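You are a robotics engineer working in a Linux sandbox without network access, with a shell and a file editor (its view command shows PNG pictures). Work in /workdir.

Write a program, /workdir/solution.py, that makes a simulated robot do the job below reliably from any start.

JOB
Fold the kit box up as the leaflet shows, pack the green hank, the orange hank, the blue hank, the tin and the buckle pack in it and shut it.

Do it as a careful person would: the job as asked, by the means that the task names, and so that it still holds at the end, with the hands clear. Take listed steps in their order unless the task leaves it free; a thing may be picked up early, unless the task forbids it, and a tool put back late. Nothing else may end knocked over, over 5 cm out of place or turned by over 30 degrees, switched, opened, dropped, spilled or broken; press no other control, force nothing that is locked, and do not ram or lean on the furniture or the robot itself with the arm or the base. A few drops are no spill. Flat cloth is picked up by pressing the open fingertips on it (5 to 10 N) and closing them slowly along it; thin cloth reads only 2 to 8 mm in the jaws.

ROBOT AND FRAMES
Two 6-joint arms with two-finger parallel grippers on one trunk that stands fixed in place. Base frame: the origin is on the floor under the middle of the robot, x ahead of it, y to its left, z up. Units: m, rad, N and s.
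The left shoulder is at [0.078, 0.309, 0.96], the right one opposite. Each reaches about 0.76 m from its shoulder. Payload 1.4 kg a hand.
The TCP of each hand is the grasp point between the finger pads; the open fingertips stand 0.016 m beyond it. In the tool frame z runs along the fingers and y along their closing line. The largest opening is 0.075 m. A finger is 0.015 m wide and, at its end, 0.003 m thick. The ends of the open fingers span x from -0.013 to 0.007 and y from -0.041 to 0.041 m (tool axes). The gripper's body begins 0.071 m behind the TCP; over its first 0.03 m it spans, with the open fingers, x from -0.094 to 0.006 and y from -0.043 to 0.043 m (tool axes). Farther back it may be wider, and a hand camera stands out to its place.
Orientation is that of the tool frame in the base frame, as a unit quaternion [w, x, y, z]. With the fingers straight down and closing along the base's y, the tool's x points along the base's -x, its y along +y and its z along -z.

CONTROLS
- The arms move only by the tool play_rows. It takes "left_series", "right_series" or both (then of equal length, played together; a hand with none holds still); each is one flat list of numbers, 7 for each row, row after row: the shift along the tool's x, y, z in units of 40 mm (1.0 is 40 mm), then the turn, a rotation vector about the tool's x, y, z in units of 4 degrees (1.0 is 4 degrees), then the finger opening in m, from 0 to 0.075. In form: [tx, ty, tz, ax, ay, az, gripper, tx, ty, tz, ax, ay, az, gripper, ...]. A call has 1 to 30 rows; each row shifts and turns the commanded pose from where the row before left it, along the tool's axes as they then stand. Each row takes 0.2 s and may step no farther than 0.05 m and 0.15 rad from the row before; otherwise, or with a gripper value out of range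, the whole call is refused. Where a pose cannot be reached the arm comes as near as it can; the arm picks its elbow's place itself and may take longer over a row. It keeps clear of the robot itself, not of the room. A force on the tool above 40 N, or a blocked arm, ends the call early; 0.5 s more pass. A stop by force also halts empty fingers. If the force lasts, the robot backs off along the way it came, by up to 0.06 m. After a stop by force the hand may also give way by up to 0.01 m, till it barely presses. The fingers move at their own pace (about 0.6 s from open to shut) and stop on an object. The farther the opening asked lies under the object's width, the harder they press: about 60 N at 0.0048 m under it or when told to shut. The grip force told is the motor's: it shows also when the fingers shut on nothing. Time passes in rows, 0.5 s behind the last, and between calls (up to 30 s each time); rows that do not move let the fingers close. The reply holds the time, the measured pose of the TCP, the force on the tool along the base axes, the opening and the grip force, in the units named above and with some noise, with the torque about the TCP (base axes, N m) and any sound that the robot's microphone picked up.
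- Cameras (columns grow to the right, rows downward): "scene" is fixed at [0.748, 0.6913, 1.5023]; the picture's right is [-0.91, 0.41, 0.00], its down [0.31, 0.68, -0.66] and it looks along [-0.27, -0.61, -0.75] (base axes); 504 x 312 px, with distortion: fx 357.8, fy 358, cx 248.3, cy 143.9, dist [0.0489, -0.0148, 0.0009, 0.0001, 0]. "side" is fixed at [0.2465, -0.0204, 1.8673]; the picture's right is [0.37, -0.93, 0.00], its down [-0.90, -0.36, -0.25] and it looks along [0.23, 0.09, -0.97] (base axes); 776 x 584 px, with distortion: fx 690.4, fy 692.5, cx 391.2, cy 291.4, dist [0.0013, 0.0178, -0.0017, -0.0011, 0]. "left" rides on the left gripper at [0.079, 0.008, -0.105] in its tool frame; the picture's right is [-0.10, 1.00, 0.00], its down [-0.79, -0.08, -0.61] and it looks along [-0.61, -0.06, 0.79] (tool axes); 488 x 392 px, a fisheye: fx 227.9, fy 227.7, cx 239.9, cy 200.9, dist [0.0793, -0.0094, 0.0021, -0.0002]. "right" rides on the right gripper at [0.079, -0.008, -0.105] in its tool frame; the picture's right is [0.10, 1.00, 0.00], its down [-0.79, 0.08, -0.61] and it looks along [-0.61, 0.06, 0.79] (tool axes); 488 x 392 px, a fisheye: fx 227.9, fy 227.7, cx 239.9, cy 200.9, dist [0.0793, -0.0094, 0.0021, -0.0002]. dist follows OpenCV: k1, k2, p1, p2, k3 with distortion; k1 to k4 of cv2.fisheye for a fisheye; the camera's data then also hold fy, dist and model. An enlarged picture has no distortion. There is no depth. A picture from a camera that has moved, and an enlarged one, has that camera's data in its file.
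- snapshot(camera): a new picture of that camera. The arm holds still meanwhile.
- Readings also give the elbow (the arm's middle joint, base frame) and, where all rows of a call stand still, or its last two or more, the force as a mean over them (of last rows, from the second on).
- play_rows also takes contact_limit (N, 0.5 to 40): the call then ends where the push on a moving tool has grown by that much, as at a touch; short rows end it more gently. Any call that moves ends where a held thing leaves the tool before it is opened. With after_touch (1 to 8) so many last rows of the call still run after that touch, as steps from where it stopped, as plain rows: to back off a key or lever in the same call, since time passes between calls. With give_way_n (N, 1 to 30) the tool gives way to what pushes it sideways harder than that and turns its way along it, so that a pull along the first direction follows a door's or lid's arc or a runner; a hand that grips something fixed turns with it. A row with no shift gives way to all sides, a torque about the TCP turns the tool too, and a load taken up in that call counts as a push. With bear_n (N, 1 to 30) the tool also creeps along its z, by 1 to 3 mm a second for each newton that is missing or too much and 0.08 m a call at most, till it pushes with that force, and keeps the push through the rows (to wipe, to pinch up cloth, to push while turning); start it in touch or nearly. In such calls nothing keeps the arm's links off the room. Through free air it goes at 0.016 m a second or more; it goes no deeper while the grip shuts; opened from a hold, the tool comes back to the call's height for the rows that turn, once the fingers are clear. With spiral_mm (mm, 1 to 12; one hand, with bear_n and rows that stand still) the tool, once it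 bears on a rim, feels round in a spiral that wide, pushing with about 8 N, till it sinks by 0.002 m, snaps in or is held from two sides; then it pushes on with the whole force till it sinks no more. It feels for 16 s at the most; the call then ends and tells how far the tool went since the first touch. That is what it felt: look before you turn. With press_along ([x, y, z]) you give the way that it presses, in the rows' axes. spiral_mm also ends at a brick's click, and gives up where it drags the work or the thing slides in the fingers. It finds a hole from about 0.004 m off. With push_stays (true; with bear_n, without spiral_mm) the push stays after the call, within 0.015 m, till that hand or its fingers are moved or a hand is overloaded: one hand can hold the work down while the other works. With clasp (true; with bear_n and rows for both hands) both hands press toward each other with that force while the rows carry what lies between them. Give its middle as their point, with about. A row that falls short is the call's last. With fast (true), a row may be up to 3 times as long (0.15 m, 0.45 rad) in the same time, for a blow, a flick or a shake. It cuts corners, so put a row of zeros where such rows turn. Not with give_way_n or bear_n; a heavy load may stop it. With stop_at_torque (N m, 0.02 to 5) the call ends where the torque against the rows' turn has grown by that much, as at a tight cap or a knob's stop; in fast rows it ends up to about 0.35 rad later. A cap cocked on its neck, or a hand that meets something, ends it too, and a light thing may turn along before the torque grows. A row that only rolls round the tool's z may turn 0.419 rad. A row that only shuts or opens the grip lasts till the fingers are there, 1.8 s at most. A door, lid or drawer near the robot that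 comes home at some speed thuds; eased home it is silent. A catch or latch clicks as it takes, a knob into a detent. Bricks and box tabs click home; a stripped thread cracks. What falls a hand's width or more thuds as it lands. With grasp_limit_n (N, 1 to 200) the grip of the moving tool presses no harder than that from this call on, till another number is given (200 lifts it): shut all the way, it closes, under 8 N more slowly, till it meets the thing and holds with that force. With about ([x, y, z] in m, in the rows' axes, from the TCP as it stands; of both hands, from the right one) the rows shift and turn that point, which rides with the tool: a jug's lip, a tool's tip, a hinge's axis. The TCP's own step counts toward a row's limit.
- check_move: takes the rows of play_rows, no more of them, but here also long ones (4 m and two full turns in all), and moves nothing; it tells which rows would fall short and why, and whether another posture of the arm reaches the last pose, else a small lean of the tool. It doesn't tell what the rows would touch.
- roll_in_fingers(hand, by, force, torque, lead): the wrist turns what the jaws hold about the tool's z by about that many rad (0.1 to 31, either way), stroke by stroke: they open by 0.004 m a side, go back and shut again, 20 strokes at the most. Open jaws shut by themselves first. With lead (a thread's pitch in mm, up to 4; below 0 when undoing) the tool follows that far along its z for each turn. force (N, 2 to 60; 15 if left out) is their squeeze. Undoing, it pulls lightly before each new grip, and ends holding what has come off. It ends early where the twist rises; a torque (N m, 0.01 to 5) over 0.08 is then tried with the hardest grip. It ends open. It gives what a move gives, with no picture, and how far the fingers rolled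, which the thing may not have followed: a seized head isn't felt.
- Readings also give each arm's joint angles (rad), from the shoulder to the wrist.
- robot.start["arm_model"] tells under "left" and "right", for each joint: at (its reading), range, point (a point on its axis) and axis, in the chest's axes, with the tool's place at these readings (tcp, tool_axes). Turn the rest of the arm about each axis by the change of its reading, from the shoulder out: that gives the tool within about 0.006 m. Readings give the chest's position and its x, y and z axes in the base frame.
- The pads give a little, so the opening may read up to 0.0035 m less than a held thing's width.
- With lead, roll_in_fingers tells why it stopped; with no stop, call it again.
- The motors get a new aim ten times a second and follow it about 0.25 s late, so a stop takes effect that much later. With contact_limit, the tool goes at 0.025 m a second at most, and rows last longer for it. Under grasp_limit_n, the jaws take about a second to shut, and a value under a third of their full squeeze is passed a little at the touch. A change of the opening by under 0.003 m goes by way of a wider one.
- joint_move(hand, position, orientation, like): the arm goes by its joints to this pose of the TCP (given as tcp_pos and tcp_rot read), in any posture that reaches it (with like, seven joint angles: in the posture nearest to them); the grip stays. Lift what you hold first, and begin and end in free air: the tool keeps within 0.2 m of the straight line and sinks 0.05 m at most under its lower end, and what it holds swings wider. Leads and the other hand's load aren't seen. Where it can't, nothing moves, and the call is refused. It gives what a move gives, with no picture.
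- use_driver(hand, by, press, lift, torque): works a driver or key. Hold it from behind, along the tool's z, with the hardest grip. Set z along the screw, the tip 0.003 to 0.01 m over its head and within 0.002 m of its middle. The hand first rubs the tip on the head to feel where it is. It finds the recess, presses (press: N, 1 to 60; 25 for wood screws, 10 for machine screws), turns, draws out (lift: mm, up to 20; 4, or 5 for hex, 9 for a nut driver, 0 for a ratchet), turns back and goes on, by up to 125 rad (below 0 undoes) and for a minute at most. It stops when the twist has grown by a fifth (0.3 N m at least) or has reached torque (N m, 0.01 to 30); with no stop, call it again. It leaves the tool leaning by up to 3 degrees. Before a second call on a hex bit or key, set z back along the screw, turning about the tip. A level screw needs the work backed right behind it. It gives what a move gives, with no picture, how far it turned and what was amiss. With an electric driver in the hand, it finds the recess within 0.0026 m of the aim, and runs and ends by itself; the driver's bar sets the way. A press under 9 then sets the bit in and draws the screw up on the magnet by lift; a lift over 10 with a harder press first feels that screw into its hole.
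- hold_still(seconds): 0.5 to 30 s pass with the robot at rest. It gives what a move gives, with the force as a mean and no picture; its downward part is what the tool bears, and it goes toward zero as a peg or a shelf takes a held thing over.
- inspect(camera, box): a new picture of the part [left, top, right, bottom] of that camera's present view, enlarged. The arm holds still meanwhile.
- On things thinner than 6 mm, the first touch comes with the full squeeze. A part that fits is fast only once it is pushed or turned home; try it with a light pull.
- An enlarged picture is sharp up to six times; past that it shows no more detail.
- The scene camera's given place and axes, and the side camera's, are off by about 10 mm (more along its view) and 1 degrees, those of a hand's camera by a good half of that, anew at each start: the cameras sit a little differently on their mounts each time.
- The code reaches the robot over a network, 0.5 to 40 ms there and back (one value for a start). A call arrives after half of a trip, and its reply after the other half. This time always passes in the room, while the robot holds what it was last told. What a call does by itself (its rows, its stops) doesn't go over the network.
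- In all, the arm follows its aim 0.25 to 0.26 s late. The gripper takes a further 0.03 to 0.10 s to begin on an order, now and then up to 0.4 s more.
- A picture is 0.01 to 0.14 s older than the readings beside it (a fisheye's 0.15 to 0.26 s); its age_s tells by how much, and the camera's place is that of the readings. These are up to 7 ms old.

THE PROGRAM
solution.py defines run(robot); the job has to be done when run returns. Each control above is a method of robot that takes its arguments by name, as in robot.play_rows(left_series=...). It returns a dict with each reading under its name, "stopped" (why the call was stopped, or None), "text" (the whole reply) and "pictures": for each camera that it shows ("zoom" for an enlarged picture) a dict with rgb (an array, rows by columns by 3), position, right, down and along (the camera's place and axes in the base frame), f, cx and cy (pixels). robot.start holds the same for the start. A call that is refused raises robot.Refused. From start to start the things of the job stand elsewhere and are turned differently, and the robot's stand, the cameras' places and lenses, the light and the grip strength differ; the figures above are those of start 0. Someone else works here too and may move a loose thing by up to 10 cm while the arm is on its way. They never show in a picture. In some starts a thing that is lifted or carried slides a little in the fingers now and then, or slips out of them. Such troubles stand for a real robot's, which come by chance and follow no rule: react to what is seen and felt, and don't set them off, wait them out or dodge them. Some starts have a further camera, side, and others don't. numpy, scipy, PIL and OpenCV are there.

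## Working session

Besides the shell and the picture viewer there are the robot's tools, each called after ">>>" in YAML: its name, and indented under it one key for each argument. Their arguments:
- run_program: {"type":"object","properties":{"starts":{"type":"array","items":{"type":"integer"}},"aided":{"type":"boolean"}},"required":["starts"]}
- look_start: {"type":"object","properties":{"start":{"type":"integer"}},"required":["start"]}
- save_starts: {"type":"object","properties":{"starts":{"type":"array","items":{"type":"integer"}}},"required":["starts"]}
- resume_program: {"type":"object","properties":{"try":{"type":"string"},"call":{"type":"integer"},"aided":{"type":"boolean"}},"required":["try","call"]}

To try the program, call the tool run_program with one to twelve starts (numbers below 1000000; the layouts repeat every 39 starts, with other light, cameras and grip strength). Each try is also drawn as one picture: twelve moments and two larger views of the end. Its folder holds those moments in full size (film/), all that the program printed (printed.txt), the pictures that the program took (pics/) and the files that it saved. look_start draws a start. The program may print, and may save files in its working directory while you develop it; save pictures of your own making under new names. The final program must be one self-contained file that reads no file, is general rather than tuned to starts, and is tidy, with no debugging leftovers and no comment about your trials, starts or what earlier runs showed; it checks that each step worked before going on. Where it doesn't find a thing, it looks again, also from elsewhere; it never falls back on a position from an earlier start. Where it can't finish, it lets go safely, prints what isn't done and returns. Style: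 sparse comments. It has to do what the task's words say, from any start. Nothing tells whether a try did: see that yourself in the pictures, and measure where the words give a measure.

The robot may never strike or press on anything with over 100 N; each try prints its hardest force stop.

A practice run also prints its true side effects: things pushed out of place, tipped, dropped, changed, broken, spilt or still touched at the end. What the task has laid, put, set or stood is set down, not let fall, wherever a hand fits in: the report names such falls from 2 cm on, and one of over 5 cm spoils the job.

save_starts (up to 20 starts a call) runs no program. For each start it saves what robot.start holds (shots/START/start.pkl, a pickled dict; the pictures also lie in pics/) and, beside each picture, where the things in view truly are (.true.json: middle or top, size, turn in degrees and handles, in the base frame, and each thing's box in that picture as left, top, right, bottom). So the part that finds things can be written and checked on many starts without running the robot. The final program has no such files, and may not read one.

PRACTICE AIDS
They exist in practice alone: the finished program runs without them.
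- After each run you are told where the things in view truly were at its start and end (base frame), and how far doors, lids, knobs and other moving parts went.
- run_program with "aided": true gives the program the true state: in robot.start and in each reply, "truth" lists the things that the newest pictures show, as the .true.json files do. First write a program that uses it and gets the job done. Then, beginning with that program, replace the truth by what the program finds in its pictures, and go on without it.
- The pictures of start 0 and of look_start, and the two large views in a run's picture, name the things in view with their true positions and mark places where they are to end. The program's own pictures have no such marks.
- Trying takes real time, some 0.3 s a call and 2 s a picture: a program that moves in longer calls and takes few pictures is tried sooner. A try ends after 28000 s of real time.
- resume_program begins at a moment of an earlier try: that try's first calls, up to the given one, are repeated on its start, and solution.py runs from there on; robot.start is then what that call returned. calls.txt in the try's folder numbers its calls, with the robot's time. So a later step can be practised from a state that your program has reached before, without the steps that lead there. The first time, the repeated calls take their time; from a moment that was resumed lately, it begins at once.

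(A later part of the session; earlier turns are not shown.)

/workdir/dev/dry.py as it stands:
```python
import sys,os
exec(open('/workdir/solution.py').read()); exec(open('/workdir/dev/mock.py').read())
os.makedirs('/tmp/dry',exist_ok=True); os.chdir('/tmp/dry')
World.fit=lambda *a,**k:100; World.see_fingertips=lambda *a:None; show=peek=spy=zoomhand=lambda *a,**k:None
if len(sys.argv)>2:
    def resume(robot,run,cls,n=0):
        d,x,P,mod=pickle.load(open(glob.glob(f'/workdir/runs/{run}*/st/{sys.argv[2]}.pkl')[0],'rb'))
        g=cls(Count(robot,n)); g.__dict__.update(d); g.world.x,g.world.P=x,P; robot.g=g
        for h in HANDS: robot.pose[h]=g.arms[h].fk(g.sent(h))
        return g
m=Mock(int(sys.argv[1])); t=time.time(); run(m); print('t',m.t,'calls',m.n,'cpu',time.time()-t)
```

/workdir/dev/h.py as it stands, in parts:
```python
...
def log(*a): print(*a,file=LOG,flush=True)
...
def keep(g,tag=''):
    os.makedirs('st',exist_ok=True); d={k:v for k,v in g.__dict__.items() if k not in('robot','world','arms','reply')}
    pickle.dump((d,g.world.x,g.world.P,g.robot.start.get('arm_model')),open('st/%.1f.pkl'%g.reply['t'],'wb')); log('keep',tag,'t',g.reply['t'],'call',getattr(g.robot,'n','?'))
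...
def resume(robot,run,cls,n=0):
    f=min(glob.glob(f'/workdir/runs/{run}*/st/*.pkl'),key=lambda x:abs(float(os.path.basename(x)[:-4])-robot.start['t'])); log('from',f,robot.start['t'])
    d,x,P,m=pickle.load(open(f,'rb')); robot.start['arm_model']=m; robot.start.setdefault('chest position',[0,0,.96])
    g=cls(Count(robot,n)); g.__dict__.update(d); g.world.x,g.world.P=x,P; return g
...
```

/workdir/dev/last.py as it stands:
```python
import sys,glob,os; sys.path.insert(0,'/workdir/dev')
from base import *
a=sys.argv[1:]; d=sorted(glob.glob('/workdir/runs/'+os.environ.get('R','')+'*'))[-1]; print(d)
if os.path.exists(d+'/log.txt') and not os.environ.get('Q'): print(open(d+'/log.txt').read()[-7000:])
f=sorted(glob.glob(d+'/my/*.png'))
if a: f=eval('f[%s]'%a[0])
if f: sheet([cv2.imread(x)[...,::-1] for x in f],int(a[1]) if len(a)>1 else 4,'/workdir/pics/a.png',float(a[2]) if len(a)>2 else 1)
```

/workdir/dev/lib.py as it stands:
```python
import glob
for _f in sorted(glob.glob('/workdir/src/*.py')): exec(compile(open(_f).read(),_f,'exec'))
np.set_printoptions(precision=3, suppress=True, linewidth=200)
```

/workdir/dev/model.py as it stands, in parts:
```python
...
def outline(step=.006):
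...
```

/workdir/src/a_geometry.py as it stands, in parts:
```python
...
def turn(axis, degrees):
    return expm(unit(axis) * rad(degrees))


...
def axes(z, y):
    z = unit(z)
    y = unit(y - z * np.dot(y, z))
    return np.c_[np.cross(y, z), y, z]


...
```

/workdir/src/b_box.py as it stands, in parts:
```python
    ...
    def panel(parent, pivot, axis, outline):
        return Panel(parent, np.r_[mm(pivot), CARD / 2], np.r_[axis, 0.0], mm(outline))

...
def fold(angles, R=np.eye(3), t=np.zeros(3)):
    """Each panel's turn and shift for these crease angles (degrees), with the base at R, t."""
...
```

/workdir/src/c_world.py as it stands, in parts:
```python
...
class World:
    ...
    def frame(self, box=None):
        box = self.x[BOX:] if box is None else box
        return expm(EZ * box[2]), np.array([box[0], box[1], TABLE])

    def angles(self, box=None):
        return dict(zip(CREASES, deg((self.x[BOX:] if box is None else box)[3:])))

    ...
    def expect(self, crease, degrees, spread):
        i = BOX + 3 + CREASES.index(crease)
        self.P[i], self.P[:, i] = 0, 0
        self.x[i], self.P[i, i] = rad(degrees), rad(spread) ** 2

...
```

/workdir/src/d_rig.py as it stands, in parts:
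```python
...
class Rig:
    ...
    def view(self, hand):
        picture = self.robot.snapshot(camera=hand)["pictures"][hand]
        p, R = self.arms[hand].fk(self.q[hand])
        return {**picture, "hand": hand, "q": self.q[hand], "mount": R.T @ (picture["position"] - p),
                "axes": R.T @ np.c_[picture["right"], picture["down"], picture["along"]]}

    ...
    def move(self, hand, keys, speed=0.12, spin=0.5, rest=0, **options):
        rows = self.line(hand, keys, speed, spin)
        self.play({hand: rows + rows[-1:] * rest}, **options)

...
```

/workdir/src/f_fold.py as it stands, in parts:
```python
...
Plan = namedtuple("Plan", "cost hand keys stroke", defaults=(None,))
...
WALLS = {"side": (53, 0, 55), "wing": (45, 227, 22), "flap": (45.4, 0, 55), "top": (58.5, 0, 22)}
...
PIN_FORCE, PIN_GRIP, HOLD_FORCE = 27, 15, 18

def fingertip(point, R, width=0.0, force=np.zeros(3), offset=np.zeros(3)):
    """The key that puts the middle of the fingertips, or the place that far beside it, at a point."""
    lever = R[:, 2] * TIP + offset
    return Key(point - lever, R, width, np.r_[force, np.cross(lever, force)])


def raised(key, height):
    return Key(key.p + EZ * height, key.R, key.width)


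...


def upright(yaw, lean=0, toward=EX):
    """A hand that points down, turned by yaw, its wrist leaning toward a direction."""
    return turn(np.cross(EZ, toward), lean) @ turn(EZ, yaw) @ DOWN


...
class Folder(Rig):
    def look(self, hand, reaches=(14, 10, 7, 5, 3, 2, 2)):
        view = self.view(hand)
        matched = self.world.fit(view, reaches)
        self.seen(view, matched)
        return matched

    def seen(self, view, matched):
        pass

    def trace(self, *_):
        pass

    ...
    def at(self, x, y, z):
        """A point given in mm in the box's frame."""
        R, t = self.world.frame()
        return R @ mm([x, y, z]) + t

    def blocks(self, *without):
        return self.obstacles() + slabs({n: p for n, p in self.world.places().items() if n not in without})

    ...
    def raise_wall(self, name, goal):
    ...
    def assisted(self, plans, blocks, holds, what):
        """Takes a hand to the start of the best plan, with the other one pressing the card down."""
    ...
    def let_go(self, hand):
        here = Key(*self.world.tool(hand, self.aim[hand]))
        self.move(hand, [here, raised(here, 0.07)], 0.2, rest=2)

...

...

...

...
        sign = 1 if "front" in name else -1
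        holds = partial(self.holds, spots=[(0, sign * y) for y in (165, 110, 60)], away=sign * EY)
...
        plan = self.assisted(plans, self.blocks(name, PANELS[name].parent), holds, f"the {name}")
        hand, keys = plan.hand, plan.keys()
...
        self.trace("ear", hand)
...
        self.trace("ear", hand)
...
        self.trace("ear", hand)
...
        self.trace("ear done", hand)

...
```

>>> resume_program:
  try: "032_start10"
  call: 57
  aided: true

```text
start 10: the program ran to its end; ended at 205 s after 62 calls; force stops 0; side effects: kit is still touched; picture: runs/033_start10/film.png
truly, at the start (base frame, m): kit box middle [0.41, -0.068, 0.741], turned 4.0 degrees; green hank middle [0.61, -0.254, 0.75], turned 169.0 degrees; kit box inside top [0.41, -0.066, 0.743], turned 4.0 degrees; orange hank middle [0.394, -0.451, 0.75], turned 175.0 degrees; blue hank middle [0.473, 0.386, 0.75], turned 14.0 degrees; tin middle [0.353, -0.39, 0.749], turned 160.0 degrees; buckle pack middle [0.289, 0.377, 0.749], turned -29.0 degrees; cord end fuser plug middle [0.28, 0.553, 0.83], turned 180.0 degrees; kit box left front ear middle [0.29, -0.185, 0.741], turned to -0.0 degrees (shut 90.0, open 0.0); kit box inner wall middle [0.422, -0.235, 0.741], turned to -0.0 degrees (shut 90.0, open 0.0); kit box wall top middle [0.42, -0.206, 0.741], turned to -0.0 degrees (shut 90.0, open 0.0); top right parts cabinet drawer middle [0.495, 0.665, 0.904], slid to 0.0 (shut 0.0, open 0.125); kit box front wall middle [0.418, -0.176, 0.741], turned to -0.0 degrees (shut 90.0, open 0.0); middle right parts cabinet drawer middle [0.495, 0.665, 0.84], slid to 0.0 (shut 0.0, open 0.125); kit box left side middle [0.282, -0.078, 0.741], turned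 to 0.0 degrees (shut 90.0, open 0.0); cord end fuser cord middle [0.279, 0.641, 0.76]
truly, at the end (base frame, m): kit box middle [0.408, -0.061, 0.741], turned 4.0 degrees; green hank middle [0.61, -0.254, 0.75], turned 169.0 degrees; kit box inside top [0.408, -0.06, 0.743], turned 4.0 degrees; orange hank middle [0.394, -0.451, 0.75], turned 175.0 degrees; blue hank middle [0.473, 0.386, 0.75], turned 14.0 degrees; tin middle [0.353, -0.39, 0.749], turned 160.0 degrees; buckle pack middle [0.289, 0.377, 0.749], turned -29.0 degrees; kit box left side middle [0.301, -0.069, 0.767], turned to 76.2 degrees (shut 90.0, open 0.0); kit box back wall middle [0.401, 0.047, 0.741], turned to 0.1 degrees (shut 90.0, open 0.0); kit box left back ear middle [0.294, 0.039, 0.767], turned to 1.0 degrees (shut 90.0, open 0.0); kit box front wall middle [0.416, -0.169, 0.742], turned to 0.4 degrees (shut 90.0, open 0.0); kit box wall top middle [0.418, -0.199, 0.742], turned to 4.7 degrees (shut 90.0, open 0.0); kit box inner wall middle [0.419, -0.224, 0.758], turned to 30.4 degrees (shut 90.0, open 0.0); kit box left front ear middle [0.308, -0.176, 0.767], turned to 0.9 degrees (shut 90.0, open 0.0); kit box right back ear middle [0.491, 0.022, 0.779], turned to 91.8 degrees (shut 90.0, open 0.0); kit box right front ear middle [0.529, -0.161, 0.765], turned to 1.2 degrees (shut 90.0, open 0.0)
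truly, parts that move: kit box left front ear turns from 90 (shut) to 0 (open) degrees: -0 at the start, -0.4 to 10.1 on the way, 0.9 at the end; kit box inner wall turns from 90 (shut) to 0 (open) degrees: -0 at the start, -0.1 to 58.4 on the way, 30.4 at the end; kit box wall top turns from 90 (shut) to 0 (open) degrees: -0 at the start, -0.4 to 19.2 on the way, 4.7 at the end; top right parts cabinet drawer slides from 0 (shut) to 125 (open) mm: 0 at the start, 0 to 0 on the way, 0 at the end; kit box front wall turns from 90 (shut) to 0 (open) degrees: -0 at the start, -3.9 to 2 on the way, 0.4 at the end; middle right parts cabinet drawer slides from 0 (shut) to 125 (open) mm: 0 at the start, 0 to 0 on the way, 0 at the end; kit box left side turns from 90 (shut) to 0 (open) degrees: 0 at the start, 0 to 110.9 on the way, 76.2 at the end; kit box left back ear turns from 90 (shut) to 0 (open) degrees: 0.5 at the start, -0.4 to 10.5 on the way, 1 at the end
```

```bash
cd /workdir && Q=1 python3 dev/last.py ':' 5 .55; grep -v '  look' runs/033*/log.txt | cut -c1-330
```

```text
/workdir/runs/033_start10
from /workdir/runs/032_start10/st/110.7.pkl 110.8
118 ear R tip 92 -122 30 | miss -16 -0 -3 | F 9 1 -0 | w 0.0 g 0 {'right front ear': 10, 'front wall': -4, 'wall top': 1, 'right back ear': 1, 'inner wall': 1, 'right side': 116} [(0.406, -0.066, 4.0, 1)]
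119 ear R tip 84 -94 45 | miss -11 10 -5 | F -2 -4 1 | w 0.0 g 0 {'right front ear': 7, 'front wall': -2, 'right side': 117, 'wall top': 1, 'inner wall': 1} [(0.405, -0.066, 4.0, 1)]
122 ear L tip -3 165 -1 | miss 3 0 4 | F 1 -2 20 | w 0.0 g 40 R tip 114 -49 41 | miss -4 5 -5 | F -6 -5 1 | w 0.0 g 0 {'right side': 90, 'right front ear': 1} [(0.405, -0.066, 4.0, 0)]
124 ear done R tip 70 -103 83 | miss 3 -1 3 | F 0 1 -2 | w 0.0 g 0 {'back wall': -1, 'right front ear': 1, 'wall top': 1, 'right side': 78} [(0.404, -0.066, 4.0, 0)]
128 ear R tip -90 -126 27 | miss 13 4 1 | F -6 -1 2 | w 0.0 g 0 {'left front ear': 10, 'wall top': 1, 'front wall': -3, 'inner wall': 1, 'left side': 111} [(0.404, -0.066, 4.0, 1)]
129 ear R tip -91 -98 38 | miss 17 13 4 | F -3 -3 -1 | w 0.0 g 0 {'left front ear': 5, 'front wall': -1, 'left side': 110, 'wall top': 1, 'inner wall': 1} [(0.404, -0.066, 4.0, 0)]
132 ear L tip -3 165 -1 | miss 3 0 4 | F 1 -1 18 | w 0.0 g 40 R tip -115 -47 36 | miss 4 2 -0 | F 2 1 0 | w 0.0 g 0 {'left side': 85, 'left front ear': 1} [(0.404, -0.066, 4.0, 0)]
133 ear done R tip -77 -102 88 | miss 2 -2 -0 | F 1 1 -1 | w 0.0 g 0 {'left front ear': 1, 'left side': 76} [(0.405, -0.067, 5.0, 0)]
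142 ear L tip 88 114 30 | miss -11 -1 -2 | F 7 -1 -1 | w 0.0 g 40 {'right back ear': 21, 'back wall': -3, 'right front ear': 1, 'right side': 101, 'left front ear': 1} [(0.405, -0.067, 5.0, 1)]
143 ear L tip 76 84 38 | miss -3 -9 3 | F -6 7 1 | w 0.0 g 39 {'right back ear': 90, 'front wall': 1, 'back wall': -2, 'right side': 81, 'left front ear': 1, 'right front ear': 1} [(0.405, -0.067, 5.0, 1)]
146 ear L tip 108 40 36 | miss 2 -5 1 | F -5 5 1 | w 0.0 g 40 R tip -2 -164 0 | miss 2 -1 3 | F 1 -0 20 | w 0.0 g 0 {'right back ear': 172, 'right side': 57, 'left front ear': 1, 'right front ear': 1} [(0.405, -0.067, 5.0, 0)]
148 ear done L tip 74 96 85 | miss 0 -2 2 | F 1 -1 -3 | w 0.0 g 39 {'right back ear': 92, 'left front ear': 1, 'right side': 62, 'right front ear': 1} [(0.405, -0.067, 5.0, 0)]
154 ear L tip -91 125 27 | miss 14 -3 1 | F -7 5 2 | w 0.0 g 40 {'left back ear': 9, 'back wall': -1, 'left front ear': 1, 'left side': 105, 'right front ear': 1} [(0.405, -0.067, 5.0, 0)]
155 ear L tip -88 103 41 | miss 15 -18 0 | F -5 8 2 | w 0.0 g 39 {'left back ear': 10, 'back wall': -2, 'left side': 109, 'left front ear': 1, 'right front ear': 1} [(0.406, -0.067, 5.0, 1)]
158 ear L tip -114 49 35 | miss 4 -5 0 | F -1 3 1 | w 0.0 g 40 R tip -2 -164 0 | miss 2 -1 3 | F 2 0 20 | w 0.0 g 0 {'left side': 86, 'left back ear': 1, 'left front ear': 1, 'right front ear': 1} [(0.406, -0.067, 5.0, 0)]
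160 ear done L tip -77 105 85 | miss 2 -1 3 | F -1 -1 -2 | w 0.0 g 40 {'left back ear': 1, 'left front ear': 1, 'left side': 76, 'right front ear': 1} [(0.408, -0.066, 4.0, 0)]
keep ears t 162.0 call 87
  stroke wall top flip -1 lean 20 tilt 34 origin 0 -134 0 pin 9.5 meas 8.7 shut 6.5
168 gripped R tip -8 -162 -1 | miss 8 3 2 | F -0 1 26 | w 66.2 g 6 {'left front ear': 1, 'right front ear': 1, 'left side': 76, 'right side': 62, 'right back ear': 92} [(0.408, -0.069, 4.0, 0)]
174 done R tip -1 -174 17 | miss 1 13 -4 | F -1 0 2 | w 74.7 g 0 {'inner wall': 8, 'wall top': 4, 'left front ear': 1, 'right front ear': 1, 'left side': 76, 'right side': 62, 'right back ear': 92} [(0.408, -0.069, 4.0, 0)]
175 after R tip -0 -163 83 | miss 1 3 -0 | F 0 1 -2 | w 75.0 g 0 {'inner wall': 8, 'wall top': 4, 'left front ear': 1, 'right front ear': 1, 'left side': 76, 'right side': 62, 'right back ear': 92} [(0.408, -0.067, 4.0, 0)]
  stroke wall top flip -1 lean 0 tilt 48 origin -22 -134 0 pin 10.3 meas 9.4 shut 6.8
179 gripped R tip -26 -157 -1 | miss 4 -1 3 | F 1 -2 23 | w 66.1 g 14 {'inner wall': 8, 'wall top': 4, 'left front ear': 1, 'right front ear': 1, 'left side': 76, 'right side': 62, 'right back ear': 92} [(0.408, -0.068, 4.0, 0)]
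185 done R tip -26 -170 17 | miss 4 10 -3 | F 4 1 0 | w 75.0 g 0 {'inner wall': 26, 'wall top': 3, 'front wall': -1, 'left front ear': 1, 'right front ear': 1, 'left side': 76, 'right side': 62, 'right back ear': 92} [(0.408, -0.062, 4.0, 0)]
186 after R tip -21 -164 84 | miss -1 -1 -1 | F 1 0 -2 | w 75.1 g 0 {'inner wall': 26, 'wall top': 3, 'front wall': -1, 'left front ear': 1, 'right front ear': 1, 'left side': 76, 'right side': 62, 'right back ear': 92} [(0.408, -0.062, 4.0, 0)]
keep top t 186.1 call 99
roll right (0, 1, 0, 50)
194 roll L tip -54 40 -1 | miss 9 -5 4 | F 1 -2 21 | w 0.0 g 39 R tip -4 -184 3 | miss 4 2 3 | F 5 -3 -2 | w 0.9 g 0 {'inner wall': 26, 'wall top': 3, 'left side': 76, 'left back ear': 1, 'front wall': 1, 'left front ear': 1, 'right back ear': 92, 'right front ear': 1} [(0.408, -0.062, 4.0, 0)]
195 roll L tip -53 39 0 | miss 8 -4 3 | F 0 -1 19 | w 0.0 g 40 R tip -3 -150 49 | miss 3 17 15 | F 3 -4 -5 | w 0.4 g 0 {'inner wall': 58, 'wall top': 19, 'left side': 76, 'front wall': 2, 'left back ear': 1, 'left front ear': 1, 'right front ear': 1, 'right back ear': 92} [(0.408, -0.062, 4.0, 0)]
197 roll L tip -53 39 -0 | miss 8 -4 3 | F -1 0 21 | w 0.0 g 40 R tip -3 -84 78 | miss 3 1 2 | F 0 -1 -2 | w 29.6 g 0 {'left side': 76, 'left back ear': 1, 'wall top': 5, 'inner wall': 30, 'left front ear': 1, 'right front ear': 1, 'right back ear': 92} [(0.408, -0.061, 4.0, 0)]
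198 roll L tip -53 39 -0 | miss 8 -4 3 | F -1 -1 20 | w 0.0 g 40 R tip -2 -67 54 | miss 2 2 2 | F -6 -2 1 | w 49.9 g 0 {'left side': 76, 'left back ear': 1, 'wall top': 5, 'inner wall': 30, 'left front ear': 1, 'right front ear': 1, 'right back ear': 92} [(0.408, -0.061, 4.0, 0)]
199 roll L tip -53 39 -0 | miss 8 -4 3 | F 0 -0 21 | w 0.0 g 40 R tip -2 -69 34 | miss 2 1 1 | F -2 -1 2 | w 32.3 g 0 {'left side': 76, 'wall top': 5, 'left back ear': 1, 'inner wall': 30, 'left front ear': 1, 'right front ear': 1, 'right side': 62} [(0.408, -0.061, 4.0, 0)]
201 roll L tip -53 39 -0 | miss 8 -4 3 | F -1 -0 22 | w 0.0 g 40 R tip -2 -78 19 | miss 2 3 3 | F 3 2 -0 | w 9.3 g 0 {'wall top': 5, 'left side': 76, 'left back ear': 1, 'inner wall': 30, 'left front ear': 1, 'right front ear': 1, 'right back ear': 92} [(0.408, -0.061, 4.0, 0)]
202 pinched R tip -2 -78 18 | miss 3 3 4 | F 0 -0 1 | w 0.2 g 41 {'wall top': 5, 'left side': 76, 'left back ear': 1, 'inner wall': 30, 'left front ear': 1, 'right front ear': 1, 'right back ear': 92} [(0.408, -0.061, 4.0, 0)]
205 rolled R tip -1 -78 100 | miss 1 3 2 | F -1 0 -2 | w 35.0 g 0 {'left side': 76, 'left back ear': 1, 'wall top': 5, 'inner wall': 30, 'left front ear': 1, 'right back ear': 92, 'right front ear': 1} [(0.408, -0.061, 4.0, 0)]
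keep rolled t 205.0 call 118
```

View /workdir/pics/a.png

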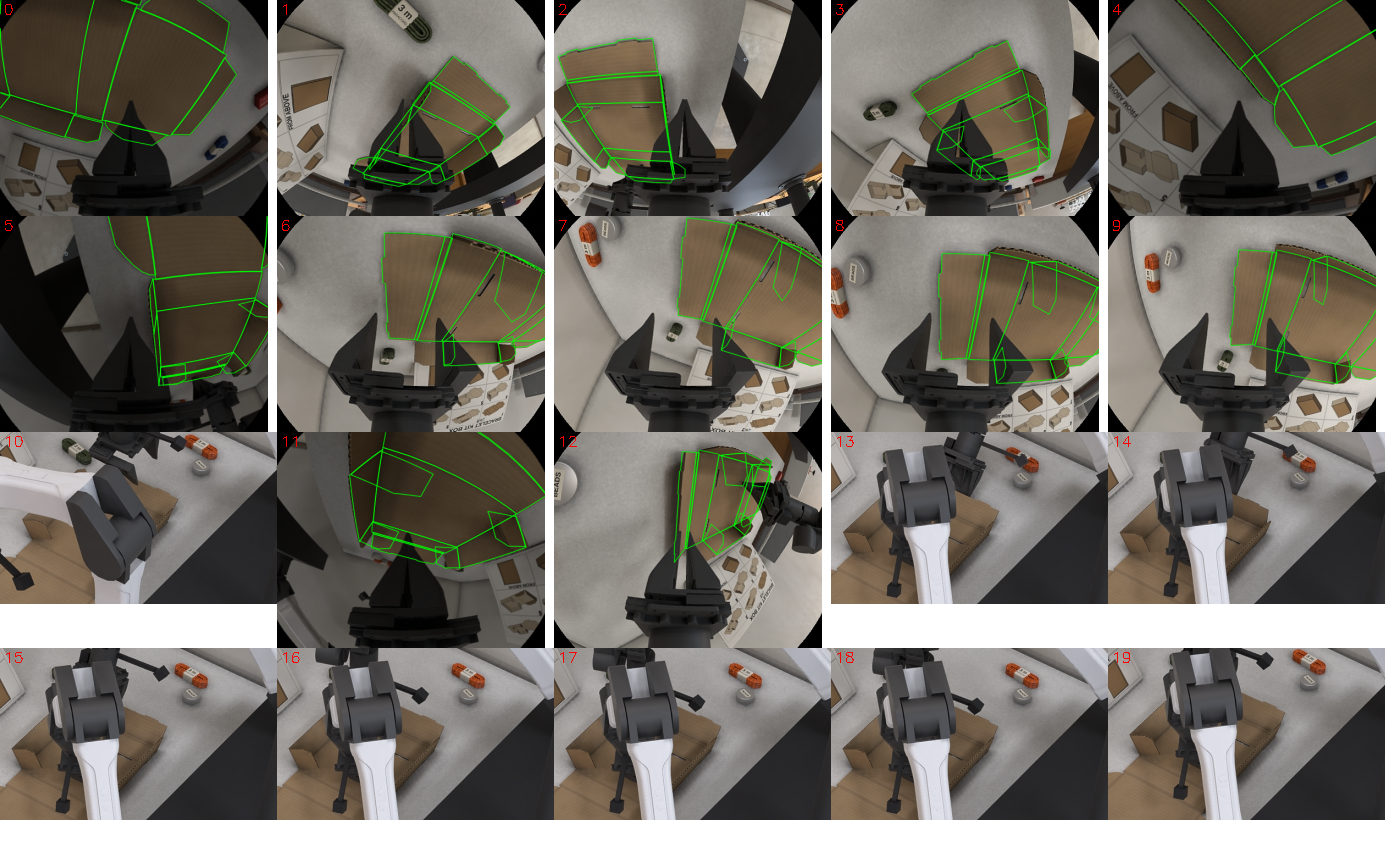

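```bash
cd /workdir
python3 - <<'EOF'
s=open('src/f_fold.py').read()
i=s.index("    def ear_keys(self")
s=s[:i]+'''    def ear_keys(self, name, flip, outward, sideways):
        """The inner finger sweeps an ear round, low at its free end; then the pair pinches it against the side."""
        (R, t), angles, panel = self.world.frame(), self.world.angles(), PANELS[name]
        s, end = np.sign(panel.outline[0])

        def key(ear, side, radius, width, share):
            E, shift = fold({panel.parent: side, name: ear}, R, t)[name]
            tool = R @ turn(EX, -end * outward * share) @ turn(EY, sideways) @ axes(-EZ, flip * s * EX)
            body = 8 * abs(np.sin(rad(ear))) + 7 * max(0, np.cos(rad(ear)))
            point = E @ mm([s * 118, end * (78.3 + radius), -body]) + shift
            return fingertip(point, tool, width / 1000, offset=-flip * tool[:, 1] * width / 2000)

        sweep = [(25, 96, 50, 35, 1), (50, 92, 46, 55, 0.9), (75, 85, 42, 62, 0.7), (100, 80, 42, 62, 0.45),
                 (125, 78, 42, 55, 0.2), (150, 80, 42, 36, 0), (178, 86, 42, 0, 0)]
        keys = [key(angles[name] - 22, angles[panel.parent], 53, 10, 1), key(0, 94, 52, 10, 1)]
        keys += [key(*row) for row in sweep if row[0] > angles[name] - 20]
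        keys += [key(140, 84, 42, 45, 0), key(100, 84, 42, 62, 0), key(78, 84, 42, 62, 0)]
        return [raised(keys[0], 0.06), *keys, raised(keys[-1], 0.06)]

    def fold_ear(self, name):
        sign = 1 if "front" in name else -1
        holds = partial(self.holds, spots=[(0, sign * y) for y in (165, 110, 60)], away=sign * EY)
        plans = [Plan(abs(sideways) / 20 + (38 - outward) / 15, hand, partial(self.ear_keys, name, flip, outward, sideways))
                 for hand in HANDS for flip in (1, -1) for outward in (38, 28) for sideways in (0, -10, 10, -20, 20, -28, 28)]
        plan = self.assisted(plans, self.blocks(name, PANELS[name].parent), holds, f"the {name}")
        hand, keys = plan.hand, plan.keys()
        log(name, hand, plan.keys.args)
        self.move(hand, keys[1:4], 0.1, grasp_limit_n=15)
        self.trace("ear", hand)
        self.move(hand, keys[4:7], 0.08)
        self.trace("ear", hand)
        self.move(hand, keys[7:-4], 0.08, rest=8)
        self.trace("ear", hand)
        self.move(hand, keys[-4:], 0.12, rest=2)
        self.world.expect(name, 90, 10)
        self.trace("ear done", hand)

    def chain(self, x, front, top, inner, reach, depth=0):
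        """A point on the inner wall (mm), with the front wall's three creases at these angles."""
        E, t = fold({"front wall": front, "wall top": top, "inner wall": inner}, *self.world.frame())["inner wall"]
        return E @ mm([x, -141.4 - reach, depth]) + t

    def across(self, point, slope, flip, lean, width, finger=0):
        """A key for a hand that points toward the lid and down by slope; finger 1 is the one nearer to the lid."""
        R, a = self.world.frame()[0], rad(slope)
        closing = R @ [0, np.sin(a), np.cos(a)]
        tool = turn(closing, lean) @ axes(R @ [0, np.cos(a), -np.sin(a)], closing * flip)
        return fingertip(point, tool, width / 1000, offset=closing * finger * width / 2000)

    def lift_keys(self, x, flip, lean, slope):
        """The hand pinches the inner wall and draws the front wall up by it."""
        def key(front, total, width):
            return self.across(self.chain(x, front, (total - front) / 4, (total - front) * 0.75, 30, 1.5),
                               total, flip, lean, width)

        first, last = key(0, slope, 56), key(42, 72, 50)
        keys = [key(front, slope + (95 - slope) * min(1, front / 50), 0) for front in range(0, 91, 15)]
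        return [backed(first, 0.06), first, *keys, key(60, 85, 0), key(42, 72, 0), last, backed(last, 0.05)]

    def front_plans(self, keys, slopes):
        return [Plan(abs(lean) / 30 + abs(x) / 40 + i / 2, hand, partial(keys, x, flip, lean, slope))
                for hand in HANDS for flip in (1, -1) for lean in (0, -15, 15, -28, 28) for x in (0, -25, 25)
                for i, slope in enumerate(slopes)]

    def lift_front(self):
        holds = partial(self.holds, spots=[(x, y) for y in (-20, 0, 20) for x in (0, -45, 45)], away=EY)
        plan = self.assisted(self.front_plans(self.lift_keys, (52, 60)), self.blocks(*FRONT), holds, "the front wall")
        hand, keys = plan.hand, plan.keys()
        log("lift", hand, plan.keys.args)
        self.move(hand, keys[1:3], 0.08, rest=4, grasp_limit_n=40)
        self.trace("pinched", None)
        self.move(hand, keys[3:5], 0.06)
        self.trace("lift", None)
        self.move(hand, keys[5:9], 0.08, rest=5)
        self.trace("lift", None)
        self.move(hand, [*keys[9:-1], *keys[-2:]], 0.1, rest=2)
        for name, angle, spread in zip(FRONT, (38, 4, 15), (12, 3, 12)):
            self.world.expect(name, angle, spread)
        self.look(hand, (30, 22, 16, 10, 7, 5, 3, 2, 2))
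        self.trace("lifted", hand)

    def roll_keys(self, x, flip, lean, slope):
        """One finger rolls the inner wall over the ears; then the pair pinches it home."""
        front, top, inner = (self.world.angles()[name] for name in FRONT)

        def key(point, slope, width):
            return self.across(point, slope, flip, lean, width, 1)

        first = key(self.chain(x, front, top, inner, 20, -22), slope, 30)
        keys = [backed(first, 0.04), first]
        keys += [key(self.chain(x, f, top, inner + 12 * k, 22 + 3 * k, -4), slope + (70 - slope) * k / 2, 30 + 5 * k)
                 for k, f in enumerate(np.linspace(front, 90, 3))]
        path = [(-55, 77, 72, 50), (-44, 67, 74, 55), (-40, 56, 76, 52), (-44, 44, 80, 43), (-51, 35, 85, 33),
                (-61, 28, 90, 22), (-70, 22, 90, 10)]
        return keys + [key(self.at(x, y, z), slope, width) for y, z, slope, width in path]

    def roll_front(self):
        holds = partial(self.holds, spots=[(x, y) for y in (25, 45, 65) for x in (0, -45, 45)], away=EY)
        plan = self.assisted(self.front_plans(self.roll_keys, (55, 65)), self.blocks(*FRONT), holds, "the front wall")
        hand, keys = plan.hand, plan.keys()
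        log("roll", hand, plan.keys.args)
        for part in (keys[1:4], keys[4:6], keys[6:8], keys[8:10], keys[10:]):
            self.move(hand, part, 0.08, grasp_limit_n=25)
            self.trace("roll", hand)
            self.seen(self.view(hand), 0)
        self.move(hand, [keys[-1]._replace(width=0)], rest=5, grasp_limit_n=30)
        self.trace("pinched", hand)
        self.move(hand, [keys[-1]._replace(width=0.035)] * 3 + [raised(keys[-1]._replace(width=0.035), 0.08)], rest=2)
        self.trace("rolled", hand)
        self.seen(self.view(hand), 0)
'''
s=s.replace('''def upright(yaw''','''def backed(key, distance):
    return Key(key.p - key.R[:, 2] * distance, key.R, key.width)


def upright(yaw''')
s=s.replace("PIN_FORCE, PIN_GRIP,",'FRONT = ("front wall", "wall top", "inner wall")\nPIN_FORCE, PIN_GRIP,')
open('src/f_fold.py','w').write(s)
EOF
cat > solution.py <<'EOF'
exec(open('/workdir/dev/h.py').read())
def run(robot):
    g=resume(robot,'032',Dev,57)
    try:
      for n in ('right front ear','left front ear','right back ear','left back ear'): g.fold_ear(n)
      g.let_go([h for h in HANDS if g.push[h].any()][0]); keep(g,'ears')
      for k in range(2): g.raise_wall('wall top',137)
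      keep(g,'top'); g.lift_front(); keep(g,'lifted')
      g.roll_front(); keep(g,'rolled')
    except Trouble as e: log(e)
EOF
python3 dev/dry.py 10 110.7 | grep -v '  look' | cut -c1-90
```

```text
right front ear right ('right front ear', -1, 38, -10)
6 ear R tip 106 -130 19 | miss 0 0 -0 | F 0 0 0 | w 35.0 g 0
7 ear R tip 93 -82 30 | miss 0 -0 -0 | F 0 0 0 | w 62.0 g 0
10 ear R tip 99 -36 18 | miss 0 0 0 | F 0 0 0 | w 0.0 g 0
13 ear done R tip 95 -98 87 | miss 0 -0 -0 | F 0 0 0 | w 62.0 g 0
left front ear right ('left front ear', 1, 38, 0)
16 ear R tip -106 -128 17 | miss 0 0 -0 | F 0 0 0 | w 35.0 g 0
18 ear R tip -93 -80 25 | miss 0 -0 0 | F 0 0 0 | w 62.0 g 0
21 ear R tip -99 -36 18 | miss -0 0 -0 | F 0 0 0 | w 0.0 g 0
23 ear done R tip -96 -98 82 | miss -0 0 -0 | F 0 0 0 | w 62.0 g 0
right back ear left ('right back ear', 1, 38, -20)
32 ear L tip 105 132 21 | miss 0 -0 0 | F 0 0 0 | w 35.0 g 0
33 ear L tip 91 83 35 | miss 0 0 -0 | F 0 0 0 | w 62.0 g 0
37 ear L tip 99 36 18 | miss 0 -0 0 | F 0 0 0 | w 0.0 g 0
39 ear done L tip 94 98 93 | miss -0 0 -0 | F 0 0 0 | w 62.0 g 0
left back ear left ('left back ear', -1, 38, 0)
43 ear L tip -106 128 17 | miss 0 -0 -0 | F 0 0 0 | w 35.0 g 0
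45 ear L tip -93 80 25 | miss -0 0 0 | F 0 0 0 | w 62.0 g 0
48 ear L tip -99 36 18 | miss 0 -0 -0 | F 0 0 0 | w 0.0 g 0
50 ear done L tip -96 98 82 | miss 0 0 0 | F 0 0 0 | w 62.0 g 0
keep ears t 52.00000000000001 call 87
  stroke wall top flip -1 lean 20 tilt 34 origin 0 -134 0 pin 9.5 meas 2.5 shut 4.0
57 gripped R tip -0 -159 1 | miss -0 0 -0 | F 0 0 0 | w 20.0 g 0
62 done R tip -0 -161 12 | miss -0 -0 0 | F 0 0 0 | w 75.0 g 0
64 after R tip -0 -161 83 | miss -0 0 0 | F 0 0 0 | w 75.0 g 0
  stroke wall top flip -1 lean 0 tilt 48 origin -22 -134 0 pin 12.1 meas 5.1 shut 4.0
68 gripped R tip -22 -156 4 | miss -0 0 -0 | F 0 0 0 | w 20.0 g 0
73 done R tip -22 -158 14 | miss -0 -0 0 | F 0 0 0 | w 75.0 g 0
75 after R tip -22 -159 83 | miss 0 0 0 | F 0 0 0 | w 75.0 g 0
keep top t 74.79999999999998 call 99
lift right (0, 1, 0, 52)
82 pinched L tip -45 -20 3 | miss 0 -0 -0 | F 0 0 0 | w 0.0 g 0 R tip 0 -160 27 | miss -0 
84 lift L tip -45 -20 3 | miss 0 -0 -0 | F 0 0 0 | w 0.0 g 0 R tip 0 -139 62 | miss -0 -0 
87 lift L tip -45 -20 3 | miss 0 -0 -0 | F 0 0 0 | w 0.0 g 0 R tip -0 -79 91 | miss 0 -0 -
90 lifted R tip -0 -150 118 | miss -0 -0 0 | F 0 0 0 | w 50.0 g 0
keep lifted t 89.6 call 108
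roll right (0, 1, 15, 55)
93 roll R tip -0 -126 73 | miss -0 0 0 | F 0 0 0 | w 35.0 g 0
95 roll R tip -0 -79 69 | miss 0 -0 0 | F 0 0 0 | w 50.0 g 0
96 roll R tip -0 -65 50 | miss 0 -0 0 | F 0 0 0 | w 52.0 g 0
97 roll R tip 0 -67 34 | miss -0 0 -0 | F 0 0 0 | w 33.0 g 0
97 roll R tip 0 -75 22 | miss 0 0 0 | F 0 0 0 | w 10.0 g 0
99 pinched R tip 0 -75 22 | miss 0 0 0 | F 0 0 0 | w 0.0 g 0
101 rolled R tip -0 -75 102 | miss -0 0 0 | F 0 0 0 | w 35.0 g 0
keep rolled t 101.40000000000002 call 123
t 101.40000000000002 calls 46 cpu 2.1511359214782715
```

```bash
cd /workdir && sed -i 's/for y in (-20, 0, 20) for x/for y in (15, 30) for x/' src/f_fold.py && python3 dev/dry.py 10 110.7 | grep -v '  look' | cut -c1-90 | tail -16
```

```text
lift right (0, 1, 0, 52)
81 pinched L tip -45 30 3 | miss -0 0 -0 | F 0 0 0 | w 0.0 g 0 R tip 0 -160 27 | miss -0 -
83 lift L tip -45 30 3 | miss -0 0 -0 | F 0 0 0 | w 0.0 g 0 R tip 0 -139 62 | miss -0 -0 -
86 lift L tip -45 30 3 | miss -0 0 -0 | F 0 0 0 | w 0.0 g 0 R tip -0 -79 91 | miss 0 -0 -0
89 lifted R tip -0 -150 118 | miss -0 -0 0 | F 0 0 0 | w 50.0 g 0
keep lifted t 88.8 call 108
roll right (25, 1, 0, 55)
92 roll R tip 25 -126 73 | miss -0 -0 -0 | F 0 0 0 | w 35.0 g 0
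94 roll R tip 25 -79 69 | miss -0 0 0 | F 0 0 0 | w 50.0 g 0
94 roll R tip 25 -65 50 | miss -0 -0 0 | F 0 0 0 | w 52.0 g 0
95 roll R tip 25 -67 34 | miss -0 -0 0 | F 0 0 0 | w 33.0 g 0
96 roll R tip 25 -75 22 | miss -0 0 0 | F 0 0 0 | w 10.0 g 0
98 pinched R tip 25 -75 22 | miss -0 0 0 | F 0 0 0 | w 0.0 g 0
100 rolled R tip 25 -75 102 | miss 0 0 -0 | F 0 0 0 | w 35.0 g 0
keep rolled t 100.20000000000002 call 123
t 100.20000000000002 calls 46 cpu 1.7424242496490479
```

>>> resume_program:
  try: "032_start10"
  call: 57
  aided: true

```text
start 10: the program ran to its end; ended at 128 s after 9 calls; force stops 0; side effects: kit lid is still touched; picture: runs/034_start10/film.png
truly, at the start (base frame, m): kit box middle [0.41, -0.068, 0.741], turned 4.0 degrees; green hank middle [0.61, -0.254, 0.75], turned 169.0 degrees; kit box inside top [0.41, -0.066, 0.743], turned 4.0 degrees; orange hank middle [0.394, -0.451, 0.75], turned 175.0 degrees; blue hank middle [0.473, 0.386, 0.75], turned 14.0 degrees; tin middle [0.353, -0.39, 0.749], turned 160.0 degrees; buckle pack middle [0.289, 0.377, 0.749], turned -29.0 degrees; cord end fuser plug middle [0.28, 0.553, 0.83], turned 180.0 degrees; kit box left front ear middle [0.29, -0.185, 0.741], turned to -0.0 degrees (shut 90.0, open 0.0); kit box inner wall middle [0.422, -0.235, 0.741], turned to -0.0 degrees (shut 90.0, open 0.0); kit box wall top middle [0.42, -0.206, 0.741], turned to -0.0 degrees (shut 90.0, open 0.0); top right parts cabinet drawer middle [0.495, 0.665, 0.904], slid to 0.0 (shut 0.0, open 0.125); kit box front wall middle [0.418, -0.176, 0.741], turned to -0.0 degrees (shut 90.0, open 0.0); middle right parts cabinet drawer middle [0.495, 0.665, 0.84], slid to 0.0 (shut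 0.0, open 0.125); kit box left side middle [0.282, -0.078, 0.741], turned to 0.0 degrees (shut 90.0, open 0.0); cord end fuser cord middle [0.279, 0.641, 0.76]
truly, at the end (base frame, m): kit box middle [0.402, -0.069, 0.742], turned 3.0 degrees; green hank middle [0.61, -0.254, 0.75], turned 169.0 degrees; kit box inside top [0.402, -0.067, 0.743], turned 3.0 degrees; orange hank middle [0.394, -0.451, 0.75], turned 175.0 degrees; blue hank middle [0.473, 0.386, 0.75], turned 14.0 degrees; tin middle [0.353, -0.39, 0.749], turned 160.0 degrees; buckle pack middle [0.289, 0.377, 0.749], turned -29.0 degrees; kit box back wall middle [0.396, 0.039, 0.742], turned to -0.0 degrees (shut 90.0, open 0.0); kit box lid middle [0.39, 0.142, 0.741], turned to 0.0 degrees (shut 90.0, open 0.0); kit box right front ear middle [0.485, -0.145, 0.773], turned to 85.9 degrees (shut 90.0, open 0.0); kit box right back ear middle [0.502, 0.044, 0.768], turned to 1.1 degrees (shut 90.0, open 0.0); kit box left back ear middle [0.288, 0.032, 0.767], turned to -0.4 degrees (shut 90.0, open 0.0); kit box front wall middle [0.409, -0.177, 0.742], turned to -0.1 degrees (shut 90.0, open 0.0); kit box wall top middle [0.41, -0.207, 0.742], turned to 0.9 degrees (shut 90.0, open 0.0); kit box left lid wing middle [0.273, 0.138, 0.742], turned to 0.2 degrees (shut 90.0, open 0.0); kit box right lid wing middle [0.507, 0.152, 0.742], turned to 0.2 degrees (shut 90.0, open 0.0)
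truly, parts that move: kit box left front ear turns from 90 (shut) to 0 (open) degrees: -0 at the start, -0.4 to -0 on the way, -0.4 at the end; kit box inner wall turns from 90 (shut) to 0 (open) degrees: -0 at the start, -0.1 to 1.3 on the way, 1.3 at the end; kit box wall top turns from 90 (shut) to 0 (open) degrees: -0 at the start, -0.1 to 1.3 on the way, 0.9 at the end; top right parts cabinet drawer slides from 0 (shut) to 125 (open) mm: 0 at the start, 0 to 0 on the way, 0 at the end; kit box front wall turns from 90 (shut) to 0 (open) degrees: -0 at the start, -0.3 to 0.2 on the way, -0.1 at the end; middle right parts cabinet drawer slides from 0 (shut) to 125 (open) mm: 0 at the start, 0 to 0 on the way, 0 at the end; kit box left side turns from 90 (shut) to 0 (open) degrees: 0 at the start, 0 to 76.3 on the way, 76.3 at the end; kit box left back ear turns from 90 (shut) to 0 (open) degrees: -0.4 at the start, -0.4 to -0.4 on the way, -0.4 at the end
```

```bash
cd /workdir && Q=1 python3 dev/last.py '6:' 5 .7; grep -v '  look' runs/034*/log.txt | sed "s/'//g; s/right /R/g; s/left /L/g; s/front /f/g; s/back /b/g" | cut -c1-260
```

```text
/workdir/runs/034_start10
from /workdir/runs/032_start10/st/110.7.pkl 110.8
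Rfear R(Rfear, -1, 38, -10)
119 ear R tip 112 -129 21 | miss -6 -1 -2 | F 6 0 -2 | w 35.5 g 0 {Rfear: 22, Rbear: 1} [(0.406, -0.066, 4.0, 1)]
121 ear R tip 94 -86 32 | miss -1 4 -1 | F 1 -1 -0 | w 62.5 g 0 {Rfear: 102, Rside: 88, wall top: 1, Rbear: 1, inner wall: 1} [(0.405, -0.066, 4.0, 0)]
124 ear R tip 100 -39 18 | miss -0 2 1 | F -9 -5 2 | w 18.8 g 1 {Rfear: 168, Rside: 89, Rbear: 1} [(0.405, -0.066, 4.0, 0)]
127 ear done R tip 84 -70 68 | miss 11 -27 19 | F -0 5 -7 | w 63.5 g 14 {Rfear: 108, bwall: 1, lid: 12, Rside: 78, wall top: 1, Rbear: 1, inner wall: 1} [(0.403, -0.065, 4.0, 13)]
stopped in row 3 (Rhand): the held thing Lthe tool; the commanded pose is now the measured one
```

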